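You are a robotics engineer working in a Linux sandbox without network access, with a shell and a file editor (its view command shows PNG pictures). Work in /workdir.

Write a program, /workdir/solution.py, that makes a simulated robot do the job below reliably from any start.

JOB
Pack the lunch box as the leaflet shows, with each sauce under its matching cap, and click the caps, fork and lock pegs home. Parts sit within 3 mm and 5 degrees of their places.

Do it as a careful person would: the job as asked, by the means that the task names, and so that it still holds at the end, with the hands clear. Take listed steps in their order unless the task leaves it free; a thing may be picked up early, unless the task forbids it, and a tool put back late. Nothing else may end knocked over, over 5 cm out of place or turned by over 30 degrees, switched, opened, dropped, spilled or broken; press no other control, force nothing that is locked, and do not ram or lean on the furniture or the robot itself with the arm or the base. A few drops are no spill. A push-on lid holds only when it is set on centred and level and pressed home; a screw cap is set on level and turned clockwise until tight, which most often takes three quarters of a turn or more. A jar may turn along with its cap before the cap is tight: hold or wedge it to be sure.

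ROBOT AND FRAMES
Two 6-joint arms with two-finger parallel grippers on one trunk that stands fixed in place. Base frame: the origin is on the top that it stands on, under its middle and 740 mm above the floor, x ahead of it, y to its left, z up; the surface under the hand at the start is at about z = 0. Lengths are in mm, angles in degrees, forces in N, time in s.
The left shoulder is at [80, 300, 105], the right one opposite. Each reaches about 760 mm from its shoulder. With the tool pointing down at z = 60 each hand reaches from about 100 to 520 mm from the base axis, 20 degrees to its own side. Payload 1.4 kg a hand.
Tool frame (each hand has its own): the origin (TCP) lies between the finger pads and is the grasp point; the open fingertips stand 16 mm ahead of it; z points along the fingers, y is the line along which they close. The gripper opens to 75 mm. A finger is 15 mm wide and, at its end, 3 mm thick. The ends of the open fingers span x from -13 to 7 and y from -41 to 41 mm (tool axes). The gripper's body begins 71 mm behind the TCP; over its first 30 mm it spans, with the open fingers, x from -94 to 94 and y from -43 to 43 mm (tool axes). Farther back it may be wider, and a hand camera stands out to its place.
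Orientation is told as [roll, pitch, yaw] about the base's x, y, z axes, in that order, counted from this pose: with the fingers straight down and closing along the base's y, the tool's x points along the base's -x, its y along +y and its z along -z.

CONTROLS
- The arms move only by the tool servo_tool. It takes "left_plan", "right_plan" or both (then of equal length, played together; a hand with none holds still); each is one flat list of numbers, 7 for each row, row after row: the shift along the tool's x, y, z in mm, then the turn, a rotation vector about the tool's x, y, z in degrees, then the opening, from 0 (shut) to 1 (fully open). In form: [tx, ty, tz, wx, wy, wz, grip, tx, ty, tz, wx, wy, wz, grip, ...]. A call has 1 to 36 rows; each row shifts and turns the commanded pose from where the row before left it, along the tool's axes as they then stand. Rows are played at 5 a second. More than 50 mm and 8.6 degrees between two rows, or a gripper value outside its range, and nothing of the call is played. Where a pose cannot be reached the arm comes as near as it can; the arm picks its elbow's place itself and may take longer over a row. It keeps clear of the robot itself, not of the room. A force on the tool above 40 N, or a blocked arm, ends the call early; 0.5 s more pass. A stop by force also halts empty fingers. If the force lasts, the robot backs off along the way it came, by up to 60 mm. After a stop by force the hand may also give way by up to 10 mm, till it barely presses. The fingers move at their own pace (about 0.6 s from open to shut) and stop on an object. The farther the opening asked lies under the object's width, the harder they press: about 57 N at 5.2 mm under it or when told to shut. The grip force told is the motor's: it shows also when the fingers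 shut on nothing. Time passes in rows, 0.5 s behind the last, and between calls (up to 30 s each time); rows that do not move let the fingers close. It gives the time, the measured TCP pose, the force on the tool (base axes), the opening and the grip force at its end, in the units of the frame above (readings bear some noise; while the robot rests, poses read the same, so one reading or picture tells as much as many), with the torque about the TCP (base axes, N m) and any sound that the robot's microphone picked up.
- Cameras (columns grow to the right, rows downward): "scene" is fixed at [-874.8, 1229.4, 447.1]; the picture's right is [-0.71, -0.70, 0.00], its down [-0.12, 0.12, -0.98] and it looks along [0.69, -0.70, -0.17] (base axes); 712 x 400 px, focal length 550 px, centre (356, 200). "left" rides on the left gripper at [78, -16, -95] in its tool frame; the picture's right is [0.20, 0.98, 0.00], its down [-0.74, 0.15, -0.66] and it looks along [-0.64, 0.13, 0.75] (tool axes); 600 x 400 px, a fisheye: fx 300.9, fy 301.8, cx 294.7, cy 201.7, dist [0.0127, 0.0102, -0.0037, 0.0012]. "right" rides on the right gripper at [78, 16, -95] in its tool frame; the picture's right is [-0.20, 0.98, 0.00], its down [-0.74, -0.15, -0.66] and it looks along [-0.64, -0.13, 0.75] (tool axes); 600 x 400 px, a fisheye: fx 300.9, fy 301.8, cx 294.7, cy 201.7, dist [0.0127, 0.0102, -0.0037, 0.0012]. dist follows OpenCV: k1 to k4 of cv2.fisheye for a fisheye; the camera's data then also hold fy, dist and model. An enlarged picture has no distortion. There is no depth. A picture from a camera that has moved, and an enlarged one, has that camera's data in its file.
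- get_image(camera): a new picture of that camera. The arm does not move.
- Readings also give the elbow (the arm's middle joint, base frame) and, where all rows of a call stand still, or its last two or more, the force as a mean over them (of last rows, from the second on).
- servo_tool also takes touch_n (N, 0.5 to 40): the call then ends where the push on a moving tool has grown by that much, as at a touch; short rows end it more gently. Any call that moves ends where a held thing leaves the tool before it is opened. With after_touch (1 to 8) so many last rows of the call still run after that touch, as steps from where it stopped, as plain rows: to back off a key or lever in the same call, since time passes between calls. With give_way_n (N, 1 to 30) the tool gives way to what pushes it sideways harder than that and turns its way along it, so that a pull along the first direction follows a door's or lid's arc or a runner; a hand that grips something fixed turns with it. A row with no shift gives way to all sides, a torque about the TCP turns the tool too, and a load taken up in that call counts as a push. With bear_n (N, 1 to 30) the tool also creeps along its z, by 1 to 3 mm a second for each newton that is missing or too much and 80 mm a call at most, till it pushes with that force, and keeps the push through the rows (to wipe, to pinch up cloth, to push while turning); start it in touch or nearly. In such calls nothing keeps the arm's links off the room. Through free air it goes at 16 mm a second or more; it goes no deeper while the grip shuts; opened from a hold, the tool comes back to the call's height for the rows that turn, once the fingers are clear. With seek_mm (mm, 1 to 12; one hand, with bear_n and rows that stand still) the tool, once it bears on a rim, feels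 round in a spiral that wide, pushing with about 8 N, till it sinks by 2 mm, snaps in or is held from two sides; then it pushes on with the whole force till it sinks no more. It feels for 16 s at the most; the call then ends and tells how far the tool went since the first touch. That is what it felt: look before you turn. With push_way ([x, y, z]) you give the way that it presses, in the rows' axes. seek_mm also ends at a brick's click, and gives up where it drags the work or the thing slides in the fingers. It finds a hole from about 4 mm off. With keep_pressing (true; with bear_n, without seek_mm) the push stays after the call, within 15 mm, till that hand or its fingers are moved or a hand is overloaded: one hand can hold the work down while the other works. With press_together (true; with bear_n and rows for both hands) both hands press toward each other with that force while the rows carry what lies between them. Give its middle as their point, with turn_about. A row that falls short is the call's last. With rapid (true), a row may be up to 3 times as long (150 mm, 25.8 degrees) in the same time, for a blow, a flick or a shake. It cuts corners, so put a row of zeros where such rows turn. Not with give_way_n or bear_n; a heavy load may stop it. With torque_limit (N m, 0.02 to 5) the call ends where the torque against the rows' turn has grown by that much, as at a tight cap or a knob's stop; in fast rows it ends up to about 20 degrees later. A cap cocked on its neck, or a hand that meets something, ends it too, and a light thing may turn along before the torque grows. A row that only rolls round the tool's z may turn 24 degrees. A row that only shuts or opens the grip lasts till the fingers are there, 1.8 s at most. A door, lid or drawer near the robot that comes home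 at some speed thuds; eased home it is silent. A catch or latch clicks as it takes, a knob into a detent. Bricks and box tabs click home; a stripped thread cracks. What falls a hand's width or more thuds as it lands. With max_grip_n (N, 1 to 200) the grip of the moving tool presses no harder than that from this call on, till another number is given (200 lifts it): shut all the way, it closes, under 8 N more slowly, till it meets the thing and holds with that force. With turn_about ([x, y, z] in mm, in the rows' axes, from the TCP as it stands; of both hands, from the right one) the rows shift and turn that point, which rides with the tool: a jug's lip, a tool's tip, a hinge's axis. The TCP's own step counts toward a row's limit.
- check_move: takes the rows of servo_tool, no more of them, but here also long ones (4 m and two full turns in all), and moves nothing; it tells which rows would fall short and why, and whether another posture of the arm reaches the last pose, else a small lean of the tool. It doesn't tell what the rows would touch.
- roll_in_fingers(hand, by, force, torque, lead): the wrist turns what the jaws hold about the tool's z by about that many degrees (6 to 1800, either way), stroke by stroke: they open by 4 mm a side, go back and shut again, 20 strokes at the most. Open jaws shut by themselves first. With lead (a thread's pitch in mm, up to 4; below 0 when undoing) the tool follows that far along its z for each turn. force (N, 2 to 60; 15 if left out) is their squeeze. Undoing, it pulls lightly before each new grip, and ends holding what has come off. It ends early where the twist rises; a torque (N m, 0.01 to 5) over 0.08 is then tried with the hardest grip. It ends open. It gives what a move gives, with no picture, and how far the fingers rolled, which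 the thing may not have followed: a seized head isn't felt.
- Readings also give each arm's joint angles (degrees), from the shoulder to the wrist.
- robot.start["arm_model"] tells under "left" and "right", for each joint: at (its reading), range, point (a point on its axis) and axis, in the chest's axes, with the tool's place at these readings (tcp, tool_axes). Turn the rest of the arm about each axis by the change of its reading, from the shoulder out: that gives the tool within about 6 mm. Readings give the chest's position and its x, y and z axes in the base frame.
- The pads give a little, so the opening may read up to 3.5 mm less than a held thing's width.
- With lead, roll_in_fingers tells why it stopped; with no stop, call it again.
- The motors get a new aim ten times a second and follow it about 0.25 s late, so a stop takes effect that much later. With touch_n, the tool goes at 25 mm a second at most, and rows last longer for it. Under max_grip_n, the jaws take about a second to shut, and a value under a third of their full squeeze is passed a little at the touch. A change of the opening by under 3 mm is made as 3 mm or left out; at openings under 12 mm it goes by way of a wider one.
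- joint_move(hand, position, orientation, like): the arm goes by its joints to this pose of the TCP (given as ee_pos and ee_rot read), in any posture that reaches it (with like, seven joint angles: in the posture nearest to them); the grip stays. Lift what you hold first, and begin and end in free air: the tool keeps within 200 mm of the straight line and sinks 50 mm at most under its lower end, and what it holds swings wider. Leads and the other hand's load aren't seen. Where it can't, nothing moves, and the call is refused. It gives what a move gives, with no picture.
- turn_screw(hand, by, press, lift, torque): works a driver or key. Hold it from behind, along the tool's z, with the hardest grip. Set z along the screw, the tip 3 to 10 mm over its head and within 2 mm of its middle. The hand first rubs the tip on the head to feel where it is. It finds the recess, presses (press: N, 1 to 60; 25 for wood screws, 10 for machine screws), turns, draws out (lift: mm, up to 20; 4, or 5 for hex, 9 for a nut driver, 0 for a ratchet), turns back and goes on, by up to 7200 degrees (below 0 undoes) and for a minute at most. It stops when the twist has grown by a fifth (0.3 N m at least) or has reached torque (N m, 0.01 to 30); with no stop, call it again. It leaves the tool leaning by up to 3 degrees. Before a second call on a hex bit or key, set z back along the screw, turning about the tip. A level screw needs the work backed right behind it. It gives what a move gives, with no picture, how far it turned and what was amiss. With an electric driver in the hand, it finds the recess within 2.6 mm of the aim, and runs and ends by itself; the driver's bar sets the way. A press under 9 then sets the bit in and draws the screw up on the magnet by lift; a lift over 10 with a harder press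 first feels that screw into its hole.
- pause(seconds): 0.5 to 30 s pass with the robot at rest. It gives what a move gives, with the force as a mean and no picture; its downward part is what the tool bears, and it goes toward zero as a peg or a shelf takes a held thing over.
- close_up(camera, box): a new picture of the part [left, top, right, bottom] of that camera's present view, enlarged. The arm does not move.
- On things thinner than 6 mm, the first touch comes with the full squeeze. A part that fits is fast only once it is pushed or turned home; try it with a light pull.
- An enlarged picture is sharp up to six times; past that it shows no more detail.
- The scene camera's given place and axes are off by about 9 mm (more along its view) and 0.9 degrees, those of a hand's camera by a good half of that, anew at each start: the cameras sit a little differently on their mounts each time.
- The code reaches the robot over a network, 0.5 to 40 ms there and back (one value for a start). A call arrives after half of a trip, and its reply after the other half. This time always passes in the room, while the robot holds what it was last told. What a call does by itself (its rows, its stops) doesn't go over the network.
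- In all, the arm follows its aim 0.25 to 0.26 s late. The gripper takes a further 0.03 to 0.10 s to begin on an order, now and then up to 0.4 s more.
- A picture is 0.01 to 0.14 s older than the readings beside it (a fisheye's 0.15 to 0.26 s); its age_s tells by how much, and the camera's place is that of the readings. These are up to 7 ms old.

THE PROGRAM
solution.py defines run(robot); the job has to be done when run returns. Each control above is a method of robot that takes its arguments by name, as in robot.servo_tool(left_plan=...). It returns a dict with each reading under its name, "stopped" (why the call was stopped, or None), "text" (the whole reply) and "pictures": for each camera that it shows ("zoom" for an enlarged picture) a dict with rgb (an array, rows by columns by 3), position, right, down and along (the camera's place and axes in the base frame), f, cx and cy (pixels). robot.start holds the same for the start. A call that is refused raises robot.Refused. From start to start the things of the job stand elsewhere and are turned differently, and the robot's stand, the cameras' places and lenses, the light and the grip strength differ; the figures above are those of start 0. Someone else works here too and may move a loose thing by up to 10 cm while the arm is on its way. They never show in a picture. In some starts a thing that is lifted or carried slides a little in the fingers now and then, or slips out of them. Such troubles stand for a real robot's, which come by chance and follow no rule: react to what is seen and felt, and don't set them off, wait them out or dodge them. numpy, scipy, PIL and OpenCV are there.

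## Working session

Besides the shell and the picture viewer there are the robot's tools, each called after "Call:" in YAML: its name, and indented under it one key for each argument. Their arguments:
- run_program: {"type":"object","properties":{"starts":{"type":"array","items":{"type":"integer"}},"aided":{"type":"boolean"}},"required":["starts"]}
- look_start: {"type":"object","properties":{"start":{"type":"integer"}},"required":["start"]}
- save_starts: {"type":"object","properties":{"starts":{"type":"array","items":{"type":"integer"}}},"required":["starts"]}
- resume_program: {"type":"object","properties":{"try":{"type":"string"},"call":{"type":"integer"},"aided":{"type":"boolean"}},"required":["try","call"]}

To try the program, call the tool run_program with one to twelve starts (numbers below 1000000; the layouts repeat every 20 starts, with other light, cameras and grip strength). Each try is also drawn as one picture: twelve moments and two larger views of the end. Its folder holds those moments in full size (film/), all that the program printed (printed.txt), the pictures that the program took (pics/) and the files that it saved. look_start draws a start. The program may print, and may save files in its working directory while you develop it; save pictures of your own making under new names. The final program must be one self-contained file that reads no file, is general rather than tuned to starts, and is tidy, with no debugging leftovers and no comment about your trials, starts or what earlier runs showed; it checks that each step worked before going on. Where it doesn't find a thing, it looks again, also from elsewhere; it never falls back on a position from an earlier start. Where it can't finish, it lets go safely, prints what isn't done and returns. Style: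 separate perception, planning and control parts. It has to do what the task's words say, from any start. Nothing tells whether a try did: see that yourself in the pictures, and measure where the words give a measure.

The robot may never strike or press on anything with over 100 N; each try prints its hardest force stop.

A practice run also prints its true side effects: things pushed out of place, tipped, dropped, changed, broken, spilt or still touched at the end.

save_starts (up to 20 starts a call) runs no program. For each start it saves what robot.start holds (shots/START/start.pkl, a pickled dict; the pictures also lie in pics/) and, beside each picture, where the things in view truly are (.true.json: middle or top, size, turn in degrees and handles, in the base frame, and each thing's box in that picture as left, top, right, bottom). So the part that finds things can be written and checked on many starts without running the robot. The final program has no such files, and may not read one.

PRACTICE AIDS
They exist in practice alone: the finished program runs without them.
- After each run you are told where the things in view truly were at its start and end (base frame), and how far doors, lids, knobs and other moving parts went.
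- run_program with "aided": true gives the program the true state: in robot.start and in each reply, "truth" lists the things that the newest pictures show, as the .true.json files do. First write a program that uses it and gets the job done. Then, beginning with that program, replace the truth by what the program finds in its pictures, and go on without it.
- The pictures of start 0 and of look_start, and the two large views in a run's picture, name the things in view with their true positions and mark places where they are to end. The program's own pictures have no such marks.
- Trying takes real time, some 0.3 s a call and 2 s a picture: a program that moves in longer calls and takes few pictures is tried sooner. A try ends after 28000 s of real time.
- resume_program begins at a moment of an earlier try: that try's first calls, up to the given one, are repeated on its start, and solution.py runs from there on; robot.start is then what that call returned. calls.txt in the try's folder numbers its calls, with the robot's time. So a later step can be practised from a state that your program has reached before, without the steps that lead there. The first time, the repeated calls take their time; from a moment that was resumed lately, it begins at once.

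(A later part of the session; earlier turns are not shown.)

Call:
resume_program:
  try: "020_start1"
  call: 324
  aided: true

```text
start 1: the program ran to its end; ended at 1698 s after 718 calls; force stops 0; side effects: none; picture: runs/022_start1/film.png
truly, at the start (base frame, mm): lunch box middle [381.0, 51.0, 33.0], turned -82.0 degrees; ice pack middle [417.0, 387.0, 12.0], turned -90.0 degrees; rolled lettuce wrap middle [347.0, 387.0, 20.0], turned -90.0 degrees; long divider middle [287.0, 375.0, 31.0], turned -90.0 degrees; short divider middle [287.0, 240.0, 30.0], turned -90.0 degrees; ketchup pot middle [232.0, 370.0, 26.0], turned -90.0 degrees; mustard pot middle [232.0, 300.0, 26.0], turned -90.0 degrees; mayo pot middle [232.0, 440.0, 27.0], turned -90.0 degrees; mini shaker middle [230.0, 230.0, 29.0], turned -90.0 degrees; lunch box lid middle [354.0, -250.0, 20.0], turned -96.0 degrees; red pot cap middle [278.0, -388.0, 10.0], turned -96.0 degrees; yellow pot cap middle [413.0, -402.0, 10.0], turned -96.0 degrees; white pot cap middle [345.0, -395.0, 10.0], turned -96.0 degrees; lunch fork middle [231.0, -228.0, 17.0], turned -96.0 degrees; lock peg middle [417.0, 240.0, 19.0], turned -90.0 degrees; lock peg middle [352.0, 240.0, 19.0], turned -90.0 degrees
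truly, at the end (base frame, mm): lunch box middle [263.0, 15.0, 33.0], turned -165.0 degrees; ice pack middle [274.0, -26.0, 12.0], turned 15.0 degrees; rolled lettuce wrap middle [274.0, -25.0, 36.0], turned 15.0 degrees; long divider middle [263.0, 10.0, 30.0], turned -165.0 degrees; short divider middle [203.0, 34.0, 30.0], turned -75.0 degrees; mini shaker middle [181.0, 30.0, 29.0], turned -90.0 degrees; lunch box lid middle [264.0, 14.0, 76.0], turned -165.0 degrees; red pot cap middle [319.0, 67.0, 47.0], turned -51.0 degrees; yellow pot cap middle [274.0, 55.0, 46.0], turned 162.0 degrees; white pot cap middle [230.0, 43.0, 46.0], turned -112.0 degrees; lunch fork middle [245.0, 53.0, 81.0], turned -165.0 degrees; lock peg middle [417.0, 240.0, 19.0], turned -90.0 degrees; lock peg middle [352.0, 240.0, 19.0], turned -90.0 degrees; first lunch tray middle [325.0, 335.0, 10.0], turned -90.0 degrees; second lunch tray middle [330.0, -286.0, 7.0], turned -96.0 degrees; green napkin middle [271.0, 607.0, 17.0], its own corners [[352.0, 669.0, 1.0], [296.0, 568.0, 1.0], [279.0, 461.0, 0.0], [160.0, 689.0, 1.0]], 40% lying open
2 8 z 96.7 F [0.6, -0.8, 5.0] 
  press@573 14 z 95.7 F [-0.4, 0.2, 11.9] 
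  press@574 18 z 94.9 F [0.8, 2.3, 17.1] 
  press@575 22 z 92.9 F [0.9, 1.4, 20.7] 
  press@576 28 z 89.2 F [0.2, 1.1, 26.4] 
  set@581 0.98/245 [0.1 2.5 0.4] 
  press@589 8 z 100.2 F [0.5, 0.3, 7.4] 
  press@590 14 z 99.0 F [0.3, 0.9, 13.6] 
  press@591 18 z 98.0 F [0.9, 1.4, 19.9] 
  press@592 22 z 95.9 F [0.2, 1.2, 23.3] 
  press@593 28 z 90.8 F [0.1, 0.4, 28.4] 
  set@596 0.98/257 [1.0 3.9 0.7] 
  press@605 8 z 100.4 F [-0.3, 0.2, 9.3] 
  press@606 14 z 99.1 F [0.2, -0.7, 15.4] 
  press@607 18 z 98.1 F [0.0, 0.0, 19.7] 
  press@608 22 z 95.7 F [0.2, 0.0, 24.1] 
  press@609 28 z 91.1 F [0.2, 1.5, 29.6] 
  set@612 0.96/260 [1.4 3.8 0.9] 
Trying again: the fork does not sit right
fork 0.99/286 yaw 15 lean 11 w 10.9 F 46.6
  see@623 0.95/221 0.61/24 0.02/10 chg [-0.3 -0.3 -0.5 -0.1 0.5 0.0] off [-3.1 -0.5 31.5 -0.5 0.2 -0.1]
  see@628 0.95/221 0.84/33 0.39/173 chg [-0.0 -0.0 0.0 -0.1 -0.0 -0.1] off [1.3 -0.7 9.1 0.1 0.0 0.1]
  see@634 0.93/217 0.84/34 0.33/155 chg [0.0 -0.1 0.0 -0.0 0.0 -0.1] off [0.7 -0.5 11.7 0.0 0.1 0.2]
  see@640 0.94/218 0.79/31 0.31/144 chg [0.0 -0.1 0.0 -0.0 0.0 -0.1] off [-0.1 0.0 10.7 -0.1 0.0 -0.1]
  down@642 [0.2 0.4 3.0 -0.3 0.1 -0.0] F [0.4, 0.9, 3.3] 
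  press@643 8 z 95.1 F [0.4, 1.9, 8.6] 
  press@644 14 z 93.6 F [-0.8, 0.8, 13.1] 
  press@645 18 z 92.9 F [-0.5, 0.9, 16.9] 
  press@646 22 z 91.1 F [-0.9, 2.7, 21.8] 
  press@647 28 z 86.5 F [-0.2, 0.9, 26.7] 
  set@652 0.97/271 [0.4 3.2 0.5] 
  press@660 8 z 100.6 F [-0.5, -0.4, 6.2] 
  press@661 14 z 99.5 F [1.6, -0.1, 15.1] 
  press@662 18 z 98.5 F [-0.3, 1.4, 19.1] 
  press@663 22 z 96.0 F [1.0, 1.0, 23.6] 
  press@664 28 z 91.7 F [-0.1, 0.1, 27.6] 
  set@667 0.98/252 [0.4 3.5 0.9] 
  press@675 8 z 100.7 F [0.5, 0.3, 7.4] 
  press@676 14 z 99.2 F [0.0, 0.5, 14.2] 
  press@677 18 z 98.5 F [1.1, 0.0, 19.6] 
  press@678 22 z 96.1 F [0.1, 1.2, 22.6] 
  press@679 28 z 91.4 F [0.6, 2.1, 28.6] 
  set@682 0.96/261 [0.4 3.6 0.9] 
Trying again: the fork does not sit right
Trying again: the fork is not in the fingers
_out(self, step)
  File "solution.py", line 1727, in carry_out
    self.pick(arm, step)
    ~~~~~~~~~^^^^^^^^^^^
  File "solution.py", line 1794, in g
    r = f(self, *a, **k)
  File "solution.py", line 1577, in pick
    self.find(arm, part)
    ~~~~~~~~~^^^^^^^^^^^
  File "solution.py", line 1506, in find
    raise Stuck(f"the {thing.name} was not found")
<run_path>.Stuck: the fork was not found
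```

```bash
cd /workdir && head -75 runs/022_start1/printed.txt | cut -c1-150
```

```text
[7@0] red cap 0.94/119 yaw -30 lean 13 w 40.5 F 14.4
  see@18 1.00/105 1.00/333 0.95/74 chg [-1.1 0.7 -0.7 0.2 0.7 0.1] off [1.6 0.1 40.2 0.6 -0.6 0.1]
  see@27 1.00/105 0.99/302 0.88/11 chg [-0.1 0.0 -0.1 -0.2 -0.1 0.1] off [-0.2 1.0 11.3 0.3 0.1 -0.2]
  see@30 0.98/103 1.00/302 0.91/11 chg [-0.1 0.0 -0.0 -0.1 -0.0 0.1] off [-0.3 0.2 12.3 0.1 0.1 -0.1]
  down@32 [0.1 0.5 -0.4 -0.1 0.0 -0.1] F [0.2, 1.3, 4.5] 
  set@37 0.90/116 [0.6 -0.5 1.5] CLICK
  press@47 8 z 67.8 F [-0.7, 1.2, 7.2] 
  press@48 14 z 66.3 F [-0.2, 1.2, 15.3] 
  set@51 0.98/121 [1.5 -2.0 2.4] CLICK
[8@51] yellow cap 0.91/118 yaw -60 lean 6 w 39.8 F 16.4
  see@63 0.97/101 0.99/441 0.76/60 chg [0.8 -1.4 2.2 -0.2 -0.1 0.1] off [-2.3 1.2 38.8 1.0 0.1 -0.0]
  see@69 1.00/104 0.98/380 0.86/10 chg [0.0 -0.0 0.0 -0.1 0.0 0.1] off [0.7 -0.2 13.0 -0.2 0.0 0.1]
  down@71 [0.0 -0.1 1.5 -0.2 0.1 0.1] F [0.6, 0.4, 3.7] 
  set@76 0.84/111 [0.7 0.5 1.8] 
  press@88 8 z 65.9 F [0.0, -1.2, 7.1] 
  press@89 14 z 64.2 F [0.1, 1.4, 14.5] ['heard: snap']
  set@92 0.89/113 [0.6 0.1 4.7] CLICK
  press@101 8 z 65.4 F [0.3, 0.8, 7.5] 
  press@102 14 z 64.0 F [0.1, 0.6, 14.4] 
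  set@105 0.86/106 [1.0 -0.7 5.2] CLICK
Trying again: the yellow cap does not sit right
yellow cap 0.89/113 yaw -29 lean 14 w 39.8 F 14.5
  see@121 1.00/102 0.98/454 0.19/19 chg [0.0 0.0 0.7 1.2 -0.1 -0.0] off [1.2 0.2 44.8 0.8 -0.6 0.0]
  see@128 1.00/102 0.98/363 0.74/7 chg [-0.0 -0.0 0.0 0.0 0.2 0.0] off [0.4 0.4 8.9 -0.2 0.0 -0.1]
  down@130 [-0.4 -0.9 2.1 -0.3 0.2 0.3] F [0.5, 0.3, 0.2] 
  set@135 0.93/121 [0.3 -0.2 2.3] 
  press@143 8 z 65.7 F [-0.1, 0.1, 7.8] 
  press@144 14 z 64.1 F [0.0, -0.7, 15.1] 
  press@145 18 z 63.3 F [0.8, 0.3, 19.1] 
  press@146 22 z 60.9 F [1.4, -0.2, 23.2] 
  press@147 28 z 55.8 F [0.1, 1.1, 28.9] 
  set@150 0.91/116 [0.7 -0.4 4.5] 
  press@158 8 z 65.1 F [0.3, -0.9, 8.0] 
  press@159 14 z 64.0 F [-0.2, 0.8, 14.5] 
  press@160 18 z 63.0 F [1.3, 0.8, 19.1] 
  press@161 22 z 60.8 F [1.2, 1.5, 22.8] 
  press@162 28 z 55.9 F [0.2, 1.1, 28.1] 
  set@165 0.94/118 [1.2 -1.0 5.2] 
Trying again: the yellow cap does not sit right
yellow cap 0.85/108 yaw -30 lean 14 w 40.1 F 16.0
  see@177 1.00/106 0.97/439 0.13/11 chg [-0.0 0.1 2.5 0.7 -1.4 -0.0] off [2.3 2.4 39.4 1.9 -1.0 -0.3]
  see@183 1.00/104 0.98/349 0.53/5 chg [0.2 0.1 0.2 0.1 0.1 0.0] off [0.1 2.3 11.0 -0.0 0.2 0.2]
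  see@189 1.00/104 0.98/363 0.79/9 chg [0.2 0.1 0.2 0.1 0.0 0.0] off [-0.5 -1.0 12.1 -0.2 0.1 0.0]
  see@195 1.00/104 0.96/352 0.83/9 chg [0.2 0.1 0.2 0.2 0.0 -0.0] off [-0.4 -0.2 11.3 -0.0 0.1 -0.3]
  down@197 [-0.9 -1.2 0.2 -0.5 0.2 0.1] F [-1.2, -1.0, 1.3] 
  set@202 0.87/113 [0.7 0.1 2.2] 
  press@211 8 z 65.7 F [0.2, 0.2, 9.5] 
  press@212 14 z 64.1 F [0.1, 0.4, 13.8] 
  press@213 18 z 63.0 F [0.4, 0.4, 19.4] 
  press@214 22 z 61.1 F [-0.1, -0.2, 23.3] 
  press@215 28 z 56.0 F [0.3, 0.6, 28.7] 
  set@218 0.87/111 [0.7 0.1 3.1] 
  press@226 8 z 65.9 F [1.3, 2.1, 7.8] 
  press@227 14 z 64.4 F [0.0, -0.4, 13.9] 
  press@228 18 z 63.6 F [0.3, 0.2, 19.0] 
  press@229 22 z 61.0 F [0.2, 0.9, 23.3] 
  press@230 28 z 56.2 F [-0.4, 0.7, 27.3] 
  set@233 0.88/111 [1.0 -0.3 5.1] 
Trying again: the yellow cap does not sit right
yellow cap 0.86/110 yaw -29 lean 14 w 39.8 F 13.7
  see@245 1.00/102 0.99/445 0.09/8 chg [-0.1 0.1 0.7 0.2 -1.7 -0.0] off [2.0 -1.4 38.8 1.9 -0.4 0.2]
  see@251 1.00/102 0.98/368 0.83/10 chg [-0.0 0.0 0.0 0.2 -0.1 -0.1] off [-0.2 -0.7 11.9 -0.4 0.1 -0.1]
  down@253 [-0.9 -1.1 0.6 -0.5 0.2 -0.1] F [-0.4, -0.2, 2.6] 
  set@258 0.93/120 [0.3 0.0 1.5] 
  press@266 8 z 65.7 F [-0.1, 1.0, 7.8] 
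  press@267 14 z 64.3 F [0.2, -0.8, 14.3] 
  press@268 18 z 63.3 F [-0.4, 1.0, 19.6] 
  press@269 22 z 60.9 F [1.0, 1.4, 24.1] 
  press@270 28 z 55.8 F [0.8, 1.7, 28.3] 
  set@273 0.90/115 [0.7 0.1 4.2] 
  press@285 8 z 65.4 F [1.1, -0.5, 7.7] 
  press@286 14 z 64.1 F [0.0, 1.4, 15.4] 
  press@287 18 z 63.3 F [-0.4, 0.1, 20.2] 
  press@288 22 z 60.9 F [0.7, 1.1, 24.4] 
  press@289 28 z 56.1 F [0.9, 1.7, 28.1] 
```

View /workdir/runs/022_start1/film.png

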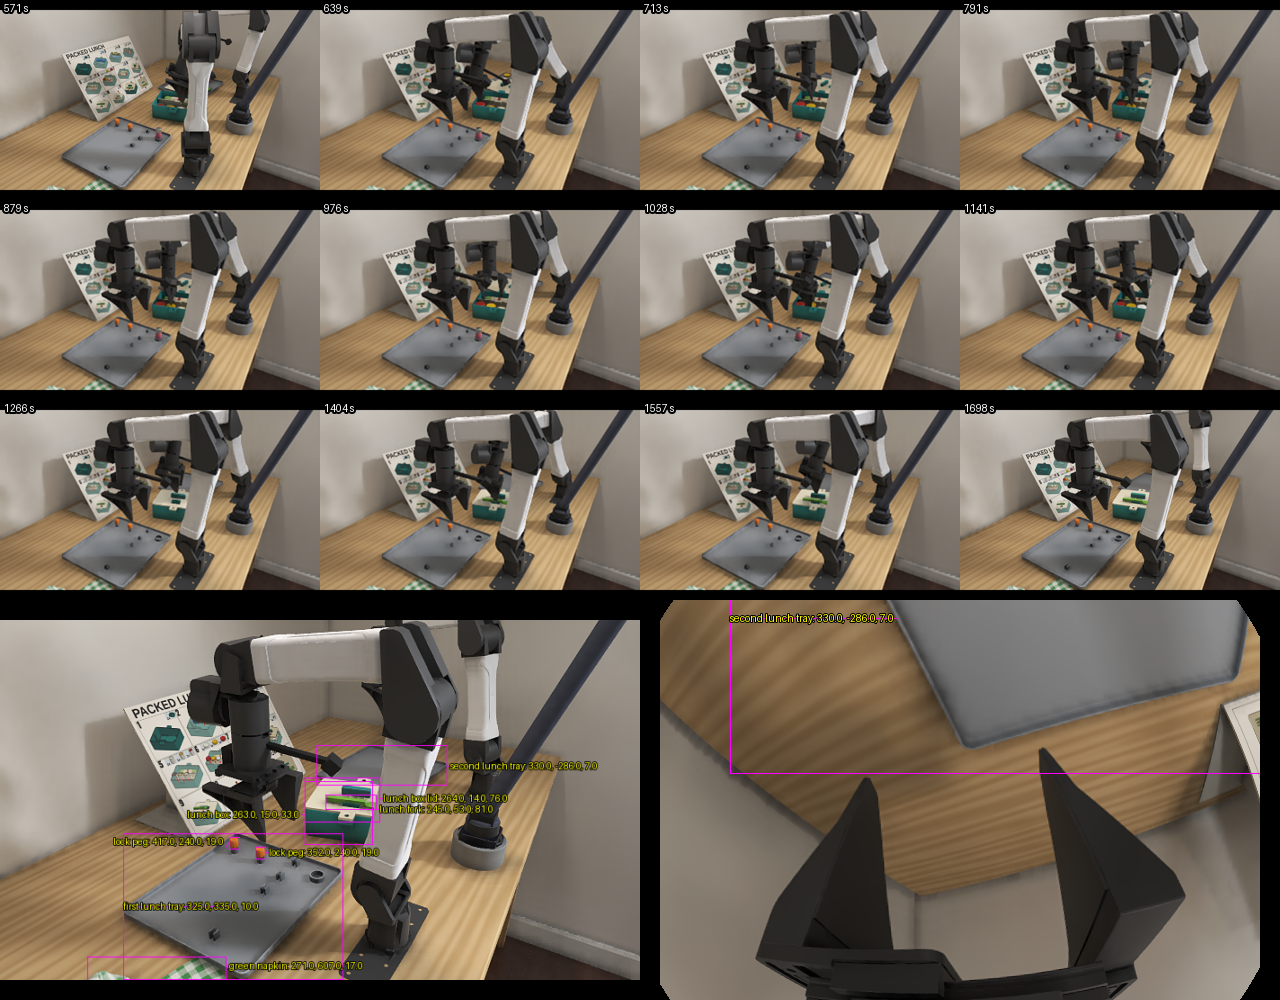

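```bash
cd /workdir && wc -l src/*.py && sed -n 75,200p runs/022_start1/printed.txt | cut -c1-220
```

```text
  177 src/a_geometry.py
  216 src/b_models.py
  292 src/c_vision.py
  285 src/d_estimate.py
  314 src/e_plan.py
  109 src/f_control.py
  358 src/g_job.py
 1751 total
  press@289 28 z 56.1 F [0.9, 1.7, 28.1] 
  set@292 0.91/113 [1.0 -0.6 4.8] 
Trying again: the yellow cap does not sit right
yellow cap 0.91/115 yaw -29 lean 14 w 39.8 F 15.3
  see@303 1.00/105 0.98/443 0.10/10 chg [-0.1 0.1 1.7 -1.1 -0.6 -0.0] off [0.9 0.6 40.9 1.2 -1.1 -0.0]
  see@309 0.98/105 0.97/356 0.83/7 chg [0.0 -0.1 0.1 0.1 -0.0 0.0] off [-0.3 0.3 8.0 -0.3 0.0 0.1]
  down@311 [-0.2 -0.6 1.9 -0.4 0.3 0.1] F [0.5, -1.0, 1.3] 
  set@316 0.95/122 [0.4 -0.0 2.0] 
  press@324 8 z 65.9 F [-0.8, -0.5, 7.4] 
  press@325 14 z 64.5 F [-0.4, -0.4, 13.5] 
  press@326 18 z 63.6 F [-0.1, 0.7, 18.9] 
  press@327 22 z 62.2 F [-0.4, 0.9, 22.2] 
  press@328 28 z 57.0 F [-0.7, 1.3, 28.6] 
  set@331 0.88/115 [1.0 -1.0 3.1] 
  press@342 8 z 65.1 F [-0.1, 0.3, 8.6] 
  press@343 14 z 64.1 F [0.1, 1.1, 15.8] 
  press@344 18 z 62.9 F [-0.1, 0.9, 19.9] 
  press@345 22 z 60.5 F [0.7, 0.0, 23.1] 
  press@346 28 z 55.8 F [0.2, 1.0, 28.3] 
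  set@349 0.91/111 [1.0 -0.7 4.2] 
[9@349] white cap 0.95/114 yaw 0 lean 0 w 40.1 F 14.8
  see@363 0.94/76 0.96/435 0.69/59 chg [0.6 0.7 -0.4 0.1 -15.6 -0.1] off [0.9 -2.4 39.5 -10.4 -9.9 -0.1]
  see@369 0.86/95 0.91/386 1.00/10 chg [-0.0 -0.3 0.3 -1.3 0.4 -0.0] off [0.5 0.2 13.3 0.0 0.3 0.2]
  down@371 [-0.5 0.7 -0.4 0.5 -0.1 0.0] F [-0.7, -0.1, 1.4] 
  set@376 0.87/102 [1.0 -0.5 0.4] 
  press@385 8 z 66.3 F [0.6, 1.3, 8.4] 
  press@386 14 z 64.6 F [0.5, -1.1, 13.6] ['heard: snap']
  set@389 0.96/114 [1.2 -2.7 3.2] CLICK
[10@389] shaker 0.92/141 yaw 15 lean 18 w 20.1 F 11.5
  see@405 0.94/120 0.96/512 0.96/512 chg [0.4 -0.2 1.2 -0.4 0.4 0.0] off [1.3 0.8 74.7 0.4 -0.8 0.2]
  see@414 0.74/46 0.97/274 0.97/274 chg [0.1 0.1 0.1 0.1 -0.2 0.0] off [-0.7 -0.9 15.1 -0.4 0.0 -0.3]
  see@417 0.80/50 0.97/284 0.97/284 chg [0.1 0.2 0.1 0.1 -0.2 0.0] off [-0.4 -0.0 16.6 0.1 -0.0 0.2]
  down@420 [0.7 0.5 0.1 0.1 -0.0 -0.0] F [0.4, 0.4, 2.8] 
  set@425 0.96/61 [0.6 0.1 0.2] 
[11@425] lid 0.90/665 yaw 84 lean 6 w 14.6 F 41.1
  see@439 0.96/456 1.00/35 1.00/35 chg [-0.0 -0.0 0.6 0.0 -0.1 0.1] off [0.3 0.7 18.4 0.4 -0.2 0.4]
  see@443 0.98/468 1.00/34 1.00/34 chg [-0.0 -0.0 0.0 -0.0 0.0 -0.0] off [0.3 -0.1 9.6 0.2 -0.1 -0.1]
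  down@445 [0.3 -0.5 1.4 -0.1 0.1 -0.1] F [1.7, 1.1, 3.5] 
  set@450 0.96/482 [0.7 0.9 0.2] 
[12@450] fork 0.93/262 yaw 84 lean 12 w 10.9 F 46.6
  see@468 0.98/228 1.00/39 0.99/541 chg [-0.8 -0.1 -0.7 0.6 0.7 -0.1] off [-1.7 -1.1 33.7 0.3 0.6 -0.2]
  see@474 0.95/222 0.95/40 0.96/485 chg [0.8 -0.2 1.8 -0.2 -0.8 -0.0] off [1.6 -0.7 10.5 -0.5 -1.1 -0.0]
  see@480 0.93/218 0.89/36 0.98/488 chg [0.0 -0.0 0.0 -0.1 -0.0 -0.0] off [-0.0 -0.6 12.9 -0.1 0.3 -0.0]
  down@482 [-0.8 0.2 5.4 -0.4 0.3 -0.1] F [0.4, 0.4, 6.5] 
  press@483 8 z 94.4 F [-0.4, -0.2, 8.3] 
  press@484 14 z 93.1 F [0.5, 0.8, 14.1] 
  press@485 18 z 92.4 F [-0.3, -0.1, 18.3] 
  press@486 22 z 91.2 F [-0.8, 0.3, 21.8] 
  press@487 28 z 85.9 F [-0.9, 1.9, 28.0] 
  set@492 0.97/268 [0.6 3.9 0.4] 
  press@500 8 z 101.6 F [0.4, -0.8, 8.0] 
  press@501 14 z 100.0 F [-0.1, 2.0, 16.3] 
  press@502 18 z 98.1 F [0.4, 0.9, 19.4] ['heard: snap']
  set@505 0.95/232 [0.2 3.5 0.7] CLICK
  press@513 8 z 100.4 F [0.8, 0.0, 8.0] 
  press@514 14 z 99.2 F [-0.2, -0.2, 14.5] 
  set@517 0.97/244 [0.3 3.9 0.7] CLICK
Trying again: the fork does not sit right
fork 0.98/284 yaw 16 lean 11 w 10.9 F 49.6
  see@528 0.94/218 0.71/26 0.06/29 chg [-0.6 -0.3 -0.3 -0.2 0.3 -0.1] off [-0.2 0.4 30.2 0.0 0.1 0.1]
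  see@533 0.93/217 0.79/31 0.32/144 chg [-0.0 -0.0 -0.0 -0.1 0.0 -0.0] off [-1.2 -0.6 11.9 0.2 -0.0 0.1]
  see@538 0.94/218 0.80/33 0.31/144 chg [0.0 -0.0 0.0 -0.1 0.0 -0.0] off [0.5 0.1 11.0 -0.1 0.0 0.1]
  down@540 [0.2 0.2 2.8 -0.2 0.1 0.1] F [0.9, 2.0, 3.8] 
  press@541 8 z 95.3 F [0.1, -0.7, 6.2] 
  press@542 14 z 94.4 F [-0.3, -0.6, 11.6] 
  press@543 18 z 93.6 F [-0.7, 0.1, 17.1] 
  press@544 22 z 92.7 F [-1.2, 0.0, 21.3] 
  press@545 28 z 88.2 F [-0.4, 1.8, 27.2] 
Trying again: stopped in row 5 (right hand): the held thing left the tool; the commanded pose is now the measured one
fork 0.99/260 yaw 16 lean 11 w 10.9 F 47.2
  see@565 0.96/226 0.63/26 0.18/93 chg [-0.2 -0.3 0.2 -0.1 0.4 -0.1] off [-0.3 0.6 26.7 0.2 -0.4 -0.3]
  see@569 0.96/225 0.85/36 0.34/158 chg [0.0 -0.0 0.0 -0.0 0.0 -0.0] off [0.1 0.3 10.4 0.2 -0.1 0.2]
  down@571 [0.5 0.2 3.0 -0.3 0.1 0.2] F [1.2, 1.5, 3.3] 
  press@572 8 z 96.7 F [0.6, -0.8, 5.0] 
  press@573 14 z 95.7 F [-0.4, 0.2, 11.9] 
  press@574 18 z 94.9 F [0.8, 2.3, 17.1] 
  press@575 22 z 92.9 F [0.9, 1.4, 20.7] 
  press@576 28 z 89.2 F [0.2, 1.1, 26.4] 
  set@581 0.98/245 [0.1 2.5 0.4] 
  press@589 8 z 100.2 F [0.5, 0.3, 7.4] 
  press@590 14 z 99.0 F [0.3, 0.9, 13.6] 
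  press@591 18 z 98.0 F [0.9, 1.4, 19.9] 
  press@592 22 z 95.9 F [0.2, 1.2, 23.3] 
  press@593 28 z 90.8 F [0.1, 0.4, 28.4] 
  set@596 0.98/257 [1.0 3.9 0.7] 
  press@605 8 z 100.4 F [-0.3, 0.2, 9.3] 
  press@606 14 z 99.1 F [0.2, -0.7, 15.4] 
  press@607 18 z 98.1 F [0.0, 0.0, 19.7] 
  press@608 22 z 95.7 F [0.2, 0.0, 24.1] 
  press@609 28 z 91.1 F [0.2, 1.5, 29.6] 
  set@612 0.96/260 [1.4 3.8 0.9] 
Trying again: the fork does not sit right
fork 0.99/286 yaw 15 lean 11 w 10.9 F 46.6
  see@623 0.95/221 0.61/24 0.02/10 chg [-0.3 -0.3 -0.5 -0.1 0.5 0.0] off [-3.1 -0.5 31.5 -0.5 0.2 -0.1]
  see@628 0.95/221 0.84/33 0.39/173 chg [-0.0 -0.0 0.0 -0.1 -0.0 -0.1] off [1.3 -0.7 9.1 0.1 0.0 0.1]
  see@634 0.93/217 0.84/34 0.33/155 chg [0.0 -0.1 0.0 -0.0 0.0 -0.1] off [0.7 -0.5 11.7 0.0 0.1 0.2]
  see@640 0.94/218 0.79/31 0.31/144 chg [0.0 -0.1 0.0 -0.0 0.0 -0.1] off [-0.1 0.0 10.7 -0.1 0.0 -0.1]
  down@642 [0.2 0.4 3.0 -0.3 0.1 -0.0] F [0.4, 0.9, 3.3] 
  press@643 8 z 95.1 F [0.4, 1.9, 8.6] 
  press@644 14 z 93.6 F [-0.8, 0.8, 13.1] 
  press@645 18 z 92.9 F [-0.5, 0.9, 16.9] 
  press@646 22 z 91.1 F [-0.9, 2.7, 21.8] 
  press@647 28 z 86.5 F [-0.2, 0.9, 26.7] 
  set@652 0.97/271 [0.4 3.2 0.5] 
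  press@660 8 z 100.6 F [-0.5, -0.4, 6.2] 
  press@661 14 z 99.5 F [1.6, -0.1, 15.1] 
  press@662 18 z 98.5 F [-0.3, 1.4, 19.1] 
  press@663 22 z 96.0 F [1.0, 1.0, 23.6] 
  press@664 28 z 91.7 F [-0.1, 0.1, 27.6] 
  set@667 0.98/252 [0.4 3.5 0.9] 
  press@675 8 z 100.7 F [0.5, 0.3, 7.4] 
  press@676 14 z 99.2 F [0.0, 0.5, 14.2] 
  press@677 18 z 98.5 F [1.1, 0.0, 19.6] 
  press@678 22 z 96.1 F [0.1, 1.2, 22.6] 
  press@679 28 z 91.4 F [0.6, 2.1, 28.6] 
  set@682 0.96/261 [0.4 3.6 0.9] 
Trying again: the fork does not sit right
Trying again: the fork is not in the fingers
_out(self, step)
  File "solution.py", line 1727, in carry_out
    self.pick(arm, step)
    ~~~~~~~~~^^^^^^^^^^^
  File "solution.py", line 1794, in g
    r = f(self, *a, **k)
  File "solution.py", line 1577, in pick
    self.find(arm, part)
```

```bash
cd /workdir && cat src/g_job.py
```

```text
# ======================================================================================
# The job
# ======================================================================================

NUDGED = (0.7, 0.7, 0, 0, 0, 0.4)  # doubt that the box gains when something is put into it
PUSHED = (6, 6, 0.3, 0.3, 0.3, 4)  # doubt about a standing thing that is not quite where it was
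GRIPPED = (0.8, 0.4, 1, 0.5, 1.2, 0.5)  # doubt about a part in the fingers, in the tool's axes
CARRIED = (0.3, 0.1, 0.3, 0.2, 0.5, 0.2)
SLID = (2, 0.3, 7, 0.3, 4, 0.3)
SEATED = (1, 1, 1, 1, 1, 1)  # doubt about a part that was let go in its seat
UNSEATED = (4, 4, 4, 5, 5, 4)
PROBES = [(0, 0), (0, 0), (2, 0), (-2, 0), (0, 1.5), (0, -1.5)]  # where to aim, in the tool's axes, after each miss


class Packer:
    """Finds the things, brings the box within reach of both arms and works through the leaflet."""

    def __init__(self, robot):
        self.world = World(robot.start)
        self.arms = {name: Arm(robot, self.world, name) for name in SIDES}
        self.box, self.berth = self.world.add(BOX), None
        self.steps, self.done, self.at_work = [], [], None

    # ---- Moving about ----

    def load(self, arm):
        return [thing for thing in self.world.others() if thing.parent is arm.hand.tool]

    def height(self, arm):
        """The height at which the tool, and what it holds, passes over everything."""
        below = max([arm.pose[2, 3] - thing.pose[2, 3] for thing in self.load(arm)] + [22])
        return max(headroom([(thing.shape, thing.pose) for thing in self.world.others() if not thing.held]), 80) + below

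    def use(self, name):
        """Gives the middle of the table to one arm; the other goes to its own side."""
        if self.at_work and self.at_work.name != name:
            self.park(self.at_work)
        self.at_work = self.arms[name]
        return self.at_work

    def park(self, arm):
        arm.travel(flat_pose(240, 310 * arm.hand.side, 155) @ DOWN, self.height(arm))

    def back_off(self, arm):
        """Lifts the hand straight up over everything; empty fingers then open."""
        arm.glide(lifted(arm.pose, max(self.height(arm) - arm.pose[2, 3] - 8, 15)), 10, 0, free=False)
        if not self.load(arm):
            arm.opening = FULL_OPENING
        arm.glide(lifted(arm.pose, 8), 10, 3)

    def view_of(self, arm, target, yaws, distance=230.0):
        """A picture of target, from another side than those in the list yaws."""
        tool, yaw = plan_view(arm.hand, np.asarray(target, float), distance, yaws)
        yaws.append(yaw)
        if not self.load(arm):
            arm.opening = FULL_OPENING
        arm.travel(tool, self.height(arm))
        return arm.picture()

    # ---- Finding things ----

    def calibrate(self, arm):
        self.park(arm)
        for opening in (FULL_OPENING, 42, 14):
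            arm.grip(opening, rest=3)
            self.world.see_fingers(arm.hand, arm.picture())

    def survey_box(self, arm, colours):
        """Looks at the box from several sides, which also shows the arm's errors. Gives the rings' colours."""
        yaws, sightings = [], 0
        for x, y in [(310, 0), (300, 70), (300, -70), (380, 0), (230, 0), (310, 0), (310, 0)]:
            target = self.box.pose[:3, 3] + (0, 0, 40) if self.box.found else (x, y, 40)
            view = self.view_of(arm, target, yaws, 250)
            if self.observe(arm, view, self.box, target, 220):
                sightings += 1
                colours = colours or self.world.read_marks(arm.hand, view, self.box)
            if sightings >= 3 and colours:
                break
        return colours

    def survey(self, arm, tray, parts):
        """Looks over the arm's side of the table until its tray and the parts are found."""
        yaws = []
        for count, (x, y) in enumerate([(-45, 0), (10, -30), (-50, 40), (-70, -50), (40, 40), (0, -110), (0, 110)]):
            middle = tray.pose[:3, 3] if tray.found else np.array([320, 300 * arm.hand.side, 0])
            view = self.view_of(arm, middle + (x, y * arm.hand.side, 20), yaws[-1:], 260)
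            for thing in [tray] + parts:
                if thing.found:
                    seen = self.world.see(arm.hand, view, thing)
                    thing.found = seen.good() or seen.in_view < 2 * thing.shape.radius
                if not thing.found:
                    on_tray = tray.found and count < 3
                    self.world.search(arm.hand, view, thing, tray.pose[:3, 3] if on_tray else middle, 260 - 60 * on_tray, on_tray)
            if count and all(thing.found for thing in [tray] + parts):
                break

    def observe(self, arm, view, thing, middle=None, radius=135):
        """Updates a standing thing from a picture, searching for it if it has been moved."""
        if thing.found and self.world.see(arm.hand, view, thing, (PUSHED,)).good():
            return True
        return self.world.search(arm.hand, view, thing, thing.pose[:3, 3] if middle is None else middle, radius)

    def find(self, arm, thing):
        """Looks for a lost thing where it last was, and then all around."""
        yaws, last = [], thing.pose[:3, 3] * (1, 1, 0) + (0, 0, 25)
        around = [(x, y * arm.hand.side, 25) for y in (300, 130, -20, 430) for x in (250, 380)]
        for target in ([last, last] if last[:2].any() else []) + around:
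            if self.observe(arm, self.view_of(arm, target, yaws[-1:]), thing, target, 200):
                return
        thing.lose()
        raise Stuck(f"the {thing.name} was not found")

    # ---- Bringing the box within reach ----

    def bring_box(self):
        """Slides the box to where the steps that are left can be done, unless it stands there."""
        if self.berth is not None and not apart(self.berth, self.box.pose, 14, 7):
            return
        goal = plan_box_pose(self.world, self.box, self.steps, self.steps[len(self.done):])
        hands = [arm.hand for arm in self.arms.values() if not self.load(arm)]
        closed = any(step.kind is LID for step in self.done)
        for _ in range(7):
            if not apart(goal, self.box.pose, 14, 7):
                break
            plan = plan_drag(self.world, hands, self.box, plan_box_path(self.world, self.box, goal), closed)
            if plan is None:
                break
            self.drag(self.use(plan[0]), *plan[1:])
        self.berth = self.box.pose

    def drag(self, arm, hold, opening, path):
        """Pinches the box and slides it along the path."""
        box = self.box
        if not self.approach(arm, box, hold, opening):
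            return self.find(arm, box)
        arm.grip(0, 40)
        start = box.pose
        hold = inverse(start) @ arm.pose
        try:
            arm.follow(lifted(np.r_[start[None], path] @ hold, 4), 14, 1, free=False)
            arm.glide(path[-1] @ hold, 6, 2, free=False)
            arm.glide(arm.pose, rest=1, free=False)
        finally:
            arm.grip(opening)
            there = arm.pose @ inverse(hold)
            box.reset(None, flat_pose(*there[:2, 3], 0, yaw_of(there)), (5, 5, 0.2, 0.1, 0.1, 3))
        self.back_off(arm)
        if not self.observe(arm, arm.picture(), box):
            self.find(arm, box)

    # ---- Taking a part ----

    def approach(self, arm, thing, hold, opening):
        """Brings the fingers to a hold on a thing, looking on the way. False if it is not where it was."""
        planned = thing.pose
        arm.opening = FULL_OPENING
        arm.travel(lifted(planned @ hold, 45), self.height(arm))
        if not self.observe(arm, arm.picture(), thing):
            self.find(arm, thing)
        if apart(planned, thing.pose, 15, 10):
            return False
        arm.opening = opening
        arm.glide(lifted(thing.pose @ hold, 24), 10, 3)
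        self.observe(arm, arm.picture(), thing)
        if apart(planned, thing.pose, 15, 10):
            return False
        arm.settle(lifted(thing.pose @ hold, 20), 1.0)
        arm.glide(lifted(thing.pose @ hold, 5), 8, 1)
        arm.glide(thing.pose @ hold, 4, 1, free=opening > 0)
        if opening > 0:
            arm.settle(thing.pose @ hold, 0.8, 3)
        return True

    def check_hold(self, arm, step):
        if not (step.fits(arm.hand.opening) and arm.holds()):
            step.part.lose()
            raise Trouble(f"the {step.part.name} is not in the fingers")

    def pick(self, arm, step):
        part = step.part
        if not part.found:
            self.find(arm, part)
        hold, rating = plan_pick(self.world, step)
        if not self.approach(arm, part, hold, step.width + 12):
            raise Trouble(f"the {part.name} is not where it was")
        miss = six_of(inverse(hold @ PAD) @ inverse(part.pose) @ arm.pose @ PAD)
        if np.linalg.norm(miss[:3]) > 4:
            raise Trouble(f"the fingers did not get round the {part.name}")
        if step.shut:
            arm.grip(step.width + 2, step.squeeze)
        arm.grip(step.shut, step.squeeze)
        step.origin, step.pressed, step.clicked = part.pose, False, False
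        part.reset(arm.hand.tool, inverse(hold @ PAD @ pose_of(miss * (1, 0, 1, 0, 1, 0)) @ inverse(PAD)), np.zeros(6))
        part.loosen(GRIPPED, arm.pose @ PAD)
        self.check_hold(arm, step)
        arm.glide(lifted(arm.pose, 25), 8, 0, free=False)
        self.check_hold(arm, step)

    # ---- Putting it in ----

    def watch(self, arm, step, repeated=False):
        """Looks at the held part and at what it goes onto."""
        self.check_hold(arm, step)
        view, part, before = arm.picture(), step.part, self.box.pose
        if not repeated:
            part.loosen(CARRIED, arm.pose @ PAD)
        self.world.see(arm.hand, view, part, (SLID, arm.pose @ PAD), repeated)
        seen = self.world.see(arm.hand, view, self.box, (PUSHED,))
        if step.host is not self.box:
            seen = max(seen, self.world.see(arm.hand, view, step.host), key=Match.good)
        if not seen.good() and seen.in_view > 80 and not self.observe(arm, view, self.box):
            self.back_off(arm)
            self.find(arm, self.box)
            raise Trouble("the box was out of sight")
        if apart(before, self.box.pose, 8, 5):
            raise Trouble("the box is not where it was")

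    def align(self, arm, step, rise):
        """Brings the held part to so far above its seat, by sight."""
        self.lower(arm, step, rise)
        for _ in range(3):
            arm.send([], 2)
            self.watch(arm, step, repeated=True)
            if np.linalg.norm(step.offset()[:2]) < 0.8 and np.abs(step.offset()[3:5]).max() < 1.2:
                return
            arm.settle(step.tool(rise), 0.6, 4, step.part.local)

    def lower(self, arm, step, rise):
        """Lowers the held part in short moves to so far above its seat, or until something stops it."""
        now = step.offset()[2]
        for aim in np.linspace(now, rise, int(abs(now - rise) / 9) + 2)[1:]:
            arm.glide(step.tool(aim), 5, 1, free=aim > step.guide + 1)
            if step.offset()[2] - aim > 4:
                break

    def push_home(self, arm, step, point):
        """Presses harder and harder through a point that the tool carries, until the part clicks."""
        lowest = arm.pose[2, 3] - step.proud - 3
        for share in (0.5, 0.9, 1.2, 1.5, 1.9):
            if (share < 1 or not step.clicked and not arm.clicks) and arm.pose[2, 3] > lowest:
                arm.press(np.array([0, 0, -share * step.push]), point)
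        step.pressed = True

    def place(self, arm, step):
        part = step.part
        step.goal = plan_place(self.world, step, inverse(part.local)[None])[0][0]
        beside = (inverse(step.host.pose) @ step.tool(0))[:2, :2] @ PROBES[step.misses % len(PROBES)]
        step.goal = pose((*beside, 0)) @ step.goal
        clear = headroom(obstacles_near(self.world, step.tool(0)[:3, 3], part)) - (step.host.pose @ step.seat)[2, 3]
        arm.travel(step.tool(clear), self.height(arm))
        self.watch(arm, step)
        arm.settle(step.tool(clear - 6), 1.0, point=part.local)
        self.align(arm, step, step.guide + 4)
        arm.clicks = 0
        self.lower(arm, step, -2)
        self.box.loosen(NUDGED)
        if step.offset()[2] > step.proud:
            self.watch(arm, step)
        if step.offset()[2] > step.proud:
            step.misses += 1
            raise Trouble(f"the {part.name} does not go in")
        if step.push and step.squeeze > 2 * step.push:
            self.push_home(arm, step, part.local)
        arm.glide(arm.pose, rest=1, free=False)
        arm.grip(step.width + 6)
        part.reset(step.host, step.nearest_seat(), np.multiply(SEATED, (1, 1, 1, 1, 1, bool(step.kind.period))))
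        self.back_off(arm)
        step.clicked = arm.clicks > 0

    def tamp(self, arm, step):
        """Presses on the part's top with shut fingertips."""
        hold, arm.clicks, tips = plan_tamp(self.world, step), 0, pose((0, 0, 16))
        if not self.approach(arm, step.part, hold, 0):
            raise Trouble(f"the {step.part.name} is not where it was")
        if step.push:
            self.push_home(arm, step, tips)
        else:
            arm.press(np.array([0, 0, -5.0]), tips)
        step.part.loosen(np.multiply(SEATED, (1, 1, 3, 2, 2, 0)))
        self.box.loosen(NUDGED)
        self.back_off(arm)
        step.clicked |= arm.clicks > 0

    def inspect(self, arm, step):
        """Looks at a part that was let go, from other sides if need be. False if it is not seen there."""
        yaws, view = [yaw_of(arm.pose @ DOWN)], arm.picture()
        for _ in range(3):
            self.observe(arm, view, self.box)
            if self.world.see(arm.hand, view, step.part, (UNSEATED,)).good():
                return True
            view = self.view_of(arm, step.part.pose[:3, 3] + (0, 0, step.top), yaws, 190)
        return False

    def is_home(self, arm, step):
        """Whether the part sits in its place; if it stands proud or has not clicked, it is pressed first."""
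        for attempt in range(3):
            if not self.inspect(arm, step):
                step.part.lose()
                return False
            beside, above, turned = step.error()
            if beside < 2.6 and above < 2.6 and turned < 4.5 and (not step.push or step.pressed and step.clicked or attempt == 2):
                return True
            if beside > 3 or step.kind is WRAP or attempt == 2:
                return False
            self.tamp(arm, step)

    # ---- The whole ----

    def prepare(self):
        colours = None
        for arm in self.arms.values():
            self.calibrate(arm)
        for name in SIDES:
            colours = self.survey_box(self.use(name), colours)
        if not colours:
            raise Stuck("the open box with its marked rings was not found")
        self.steps, things = leaflet_steps(colours), {BOX: self.box}
        for step in self.steps:
            step.part, step.host = self.world.add(step.kind), things[step.onto]
            things[step.kind] = step.part
        for name in reversed(SIDES):
            parts = sorted((step.part for step in self.steps if step.hand == name), key=lambda part: -part.shape.radius)
            self.survey(self.use(name), self.world.add(TRAY), parts)

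    def carry_out(self, step):
        part = step.part
        for _ in range(8):
            try:
                self.bring_box()
                arm = self.use(step.hand)
                if not part.held:
                    self.pick(arm, step)
                self.place(arm, step)
                if self.is_home(arm, step):
                    return
                print(f"Trying again: the {part.name} does not sit right")
            except Trouble as trouble:
                print(f"Trying again: {trouble}")
                if part.held and "left the tool" in str(trouble):
                    part.lose()
                self.back_off(self.at_work)
        raise Stuck(f"the {part.name} could not be put in its place")

    def work(self):
        for step in self.steps[len(self.done):]:
            self.carry_out(step)
            self.done.append(step)
        self.park(self.at_work)

    def pack(self):
        self.prepare()
        self.work()


def run(robot):
    Packer(robot).pack()
```

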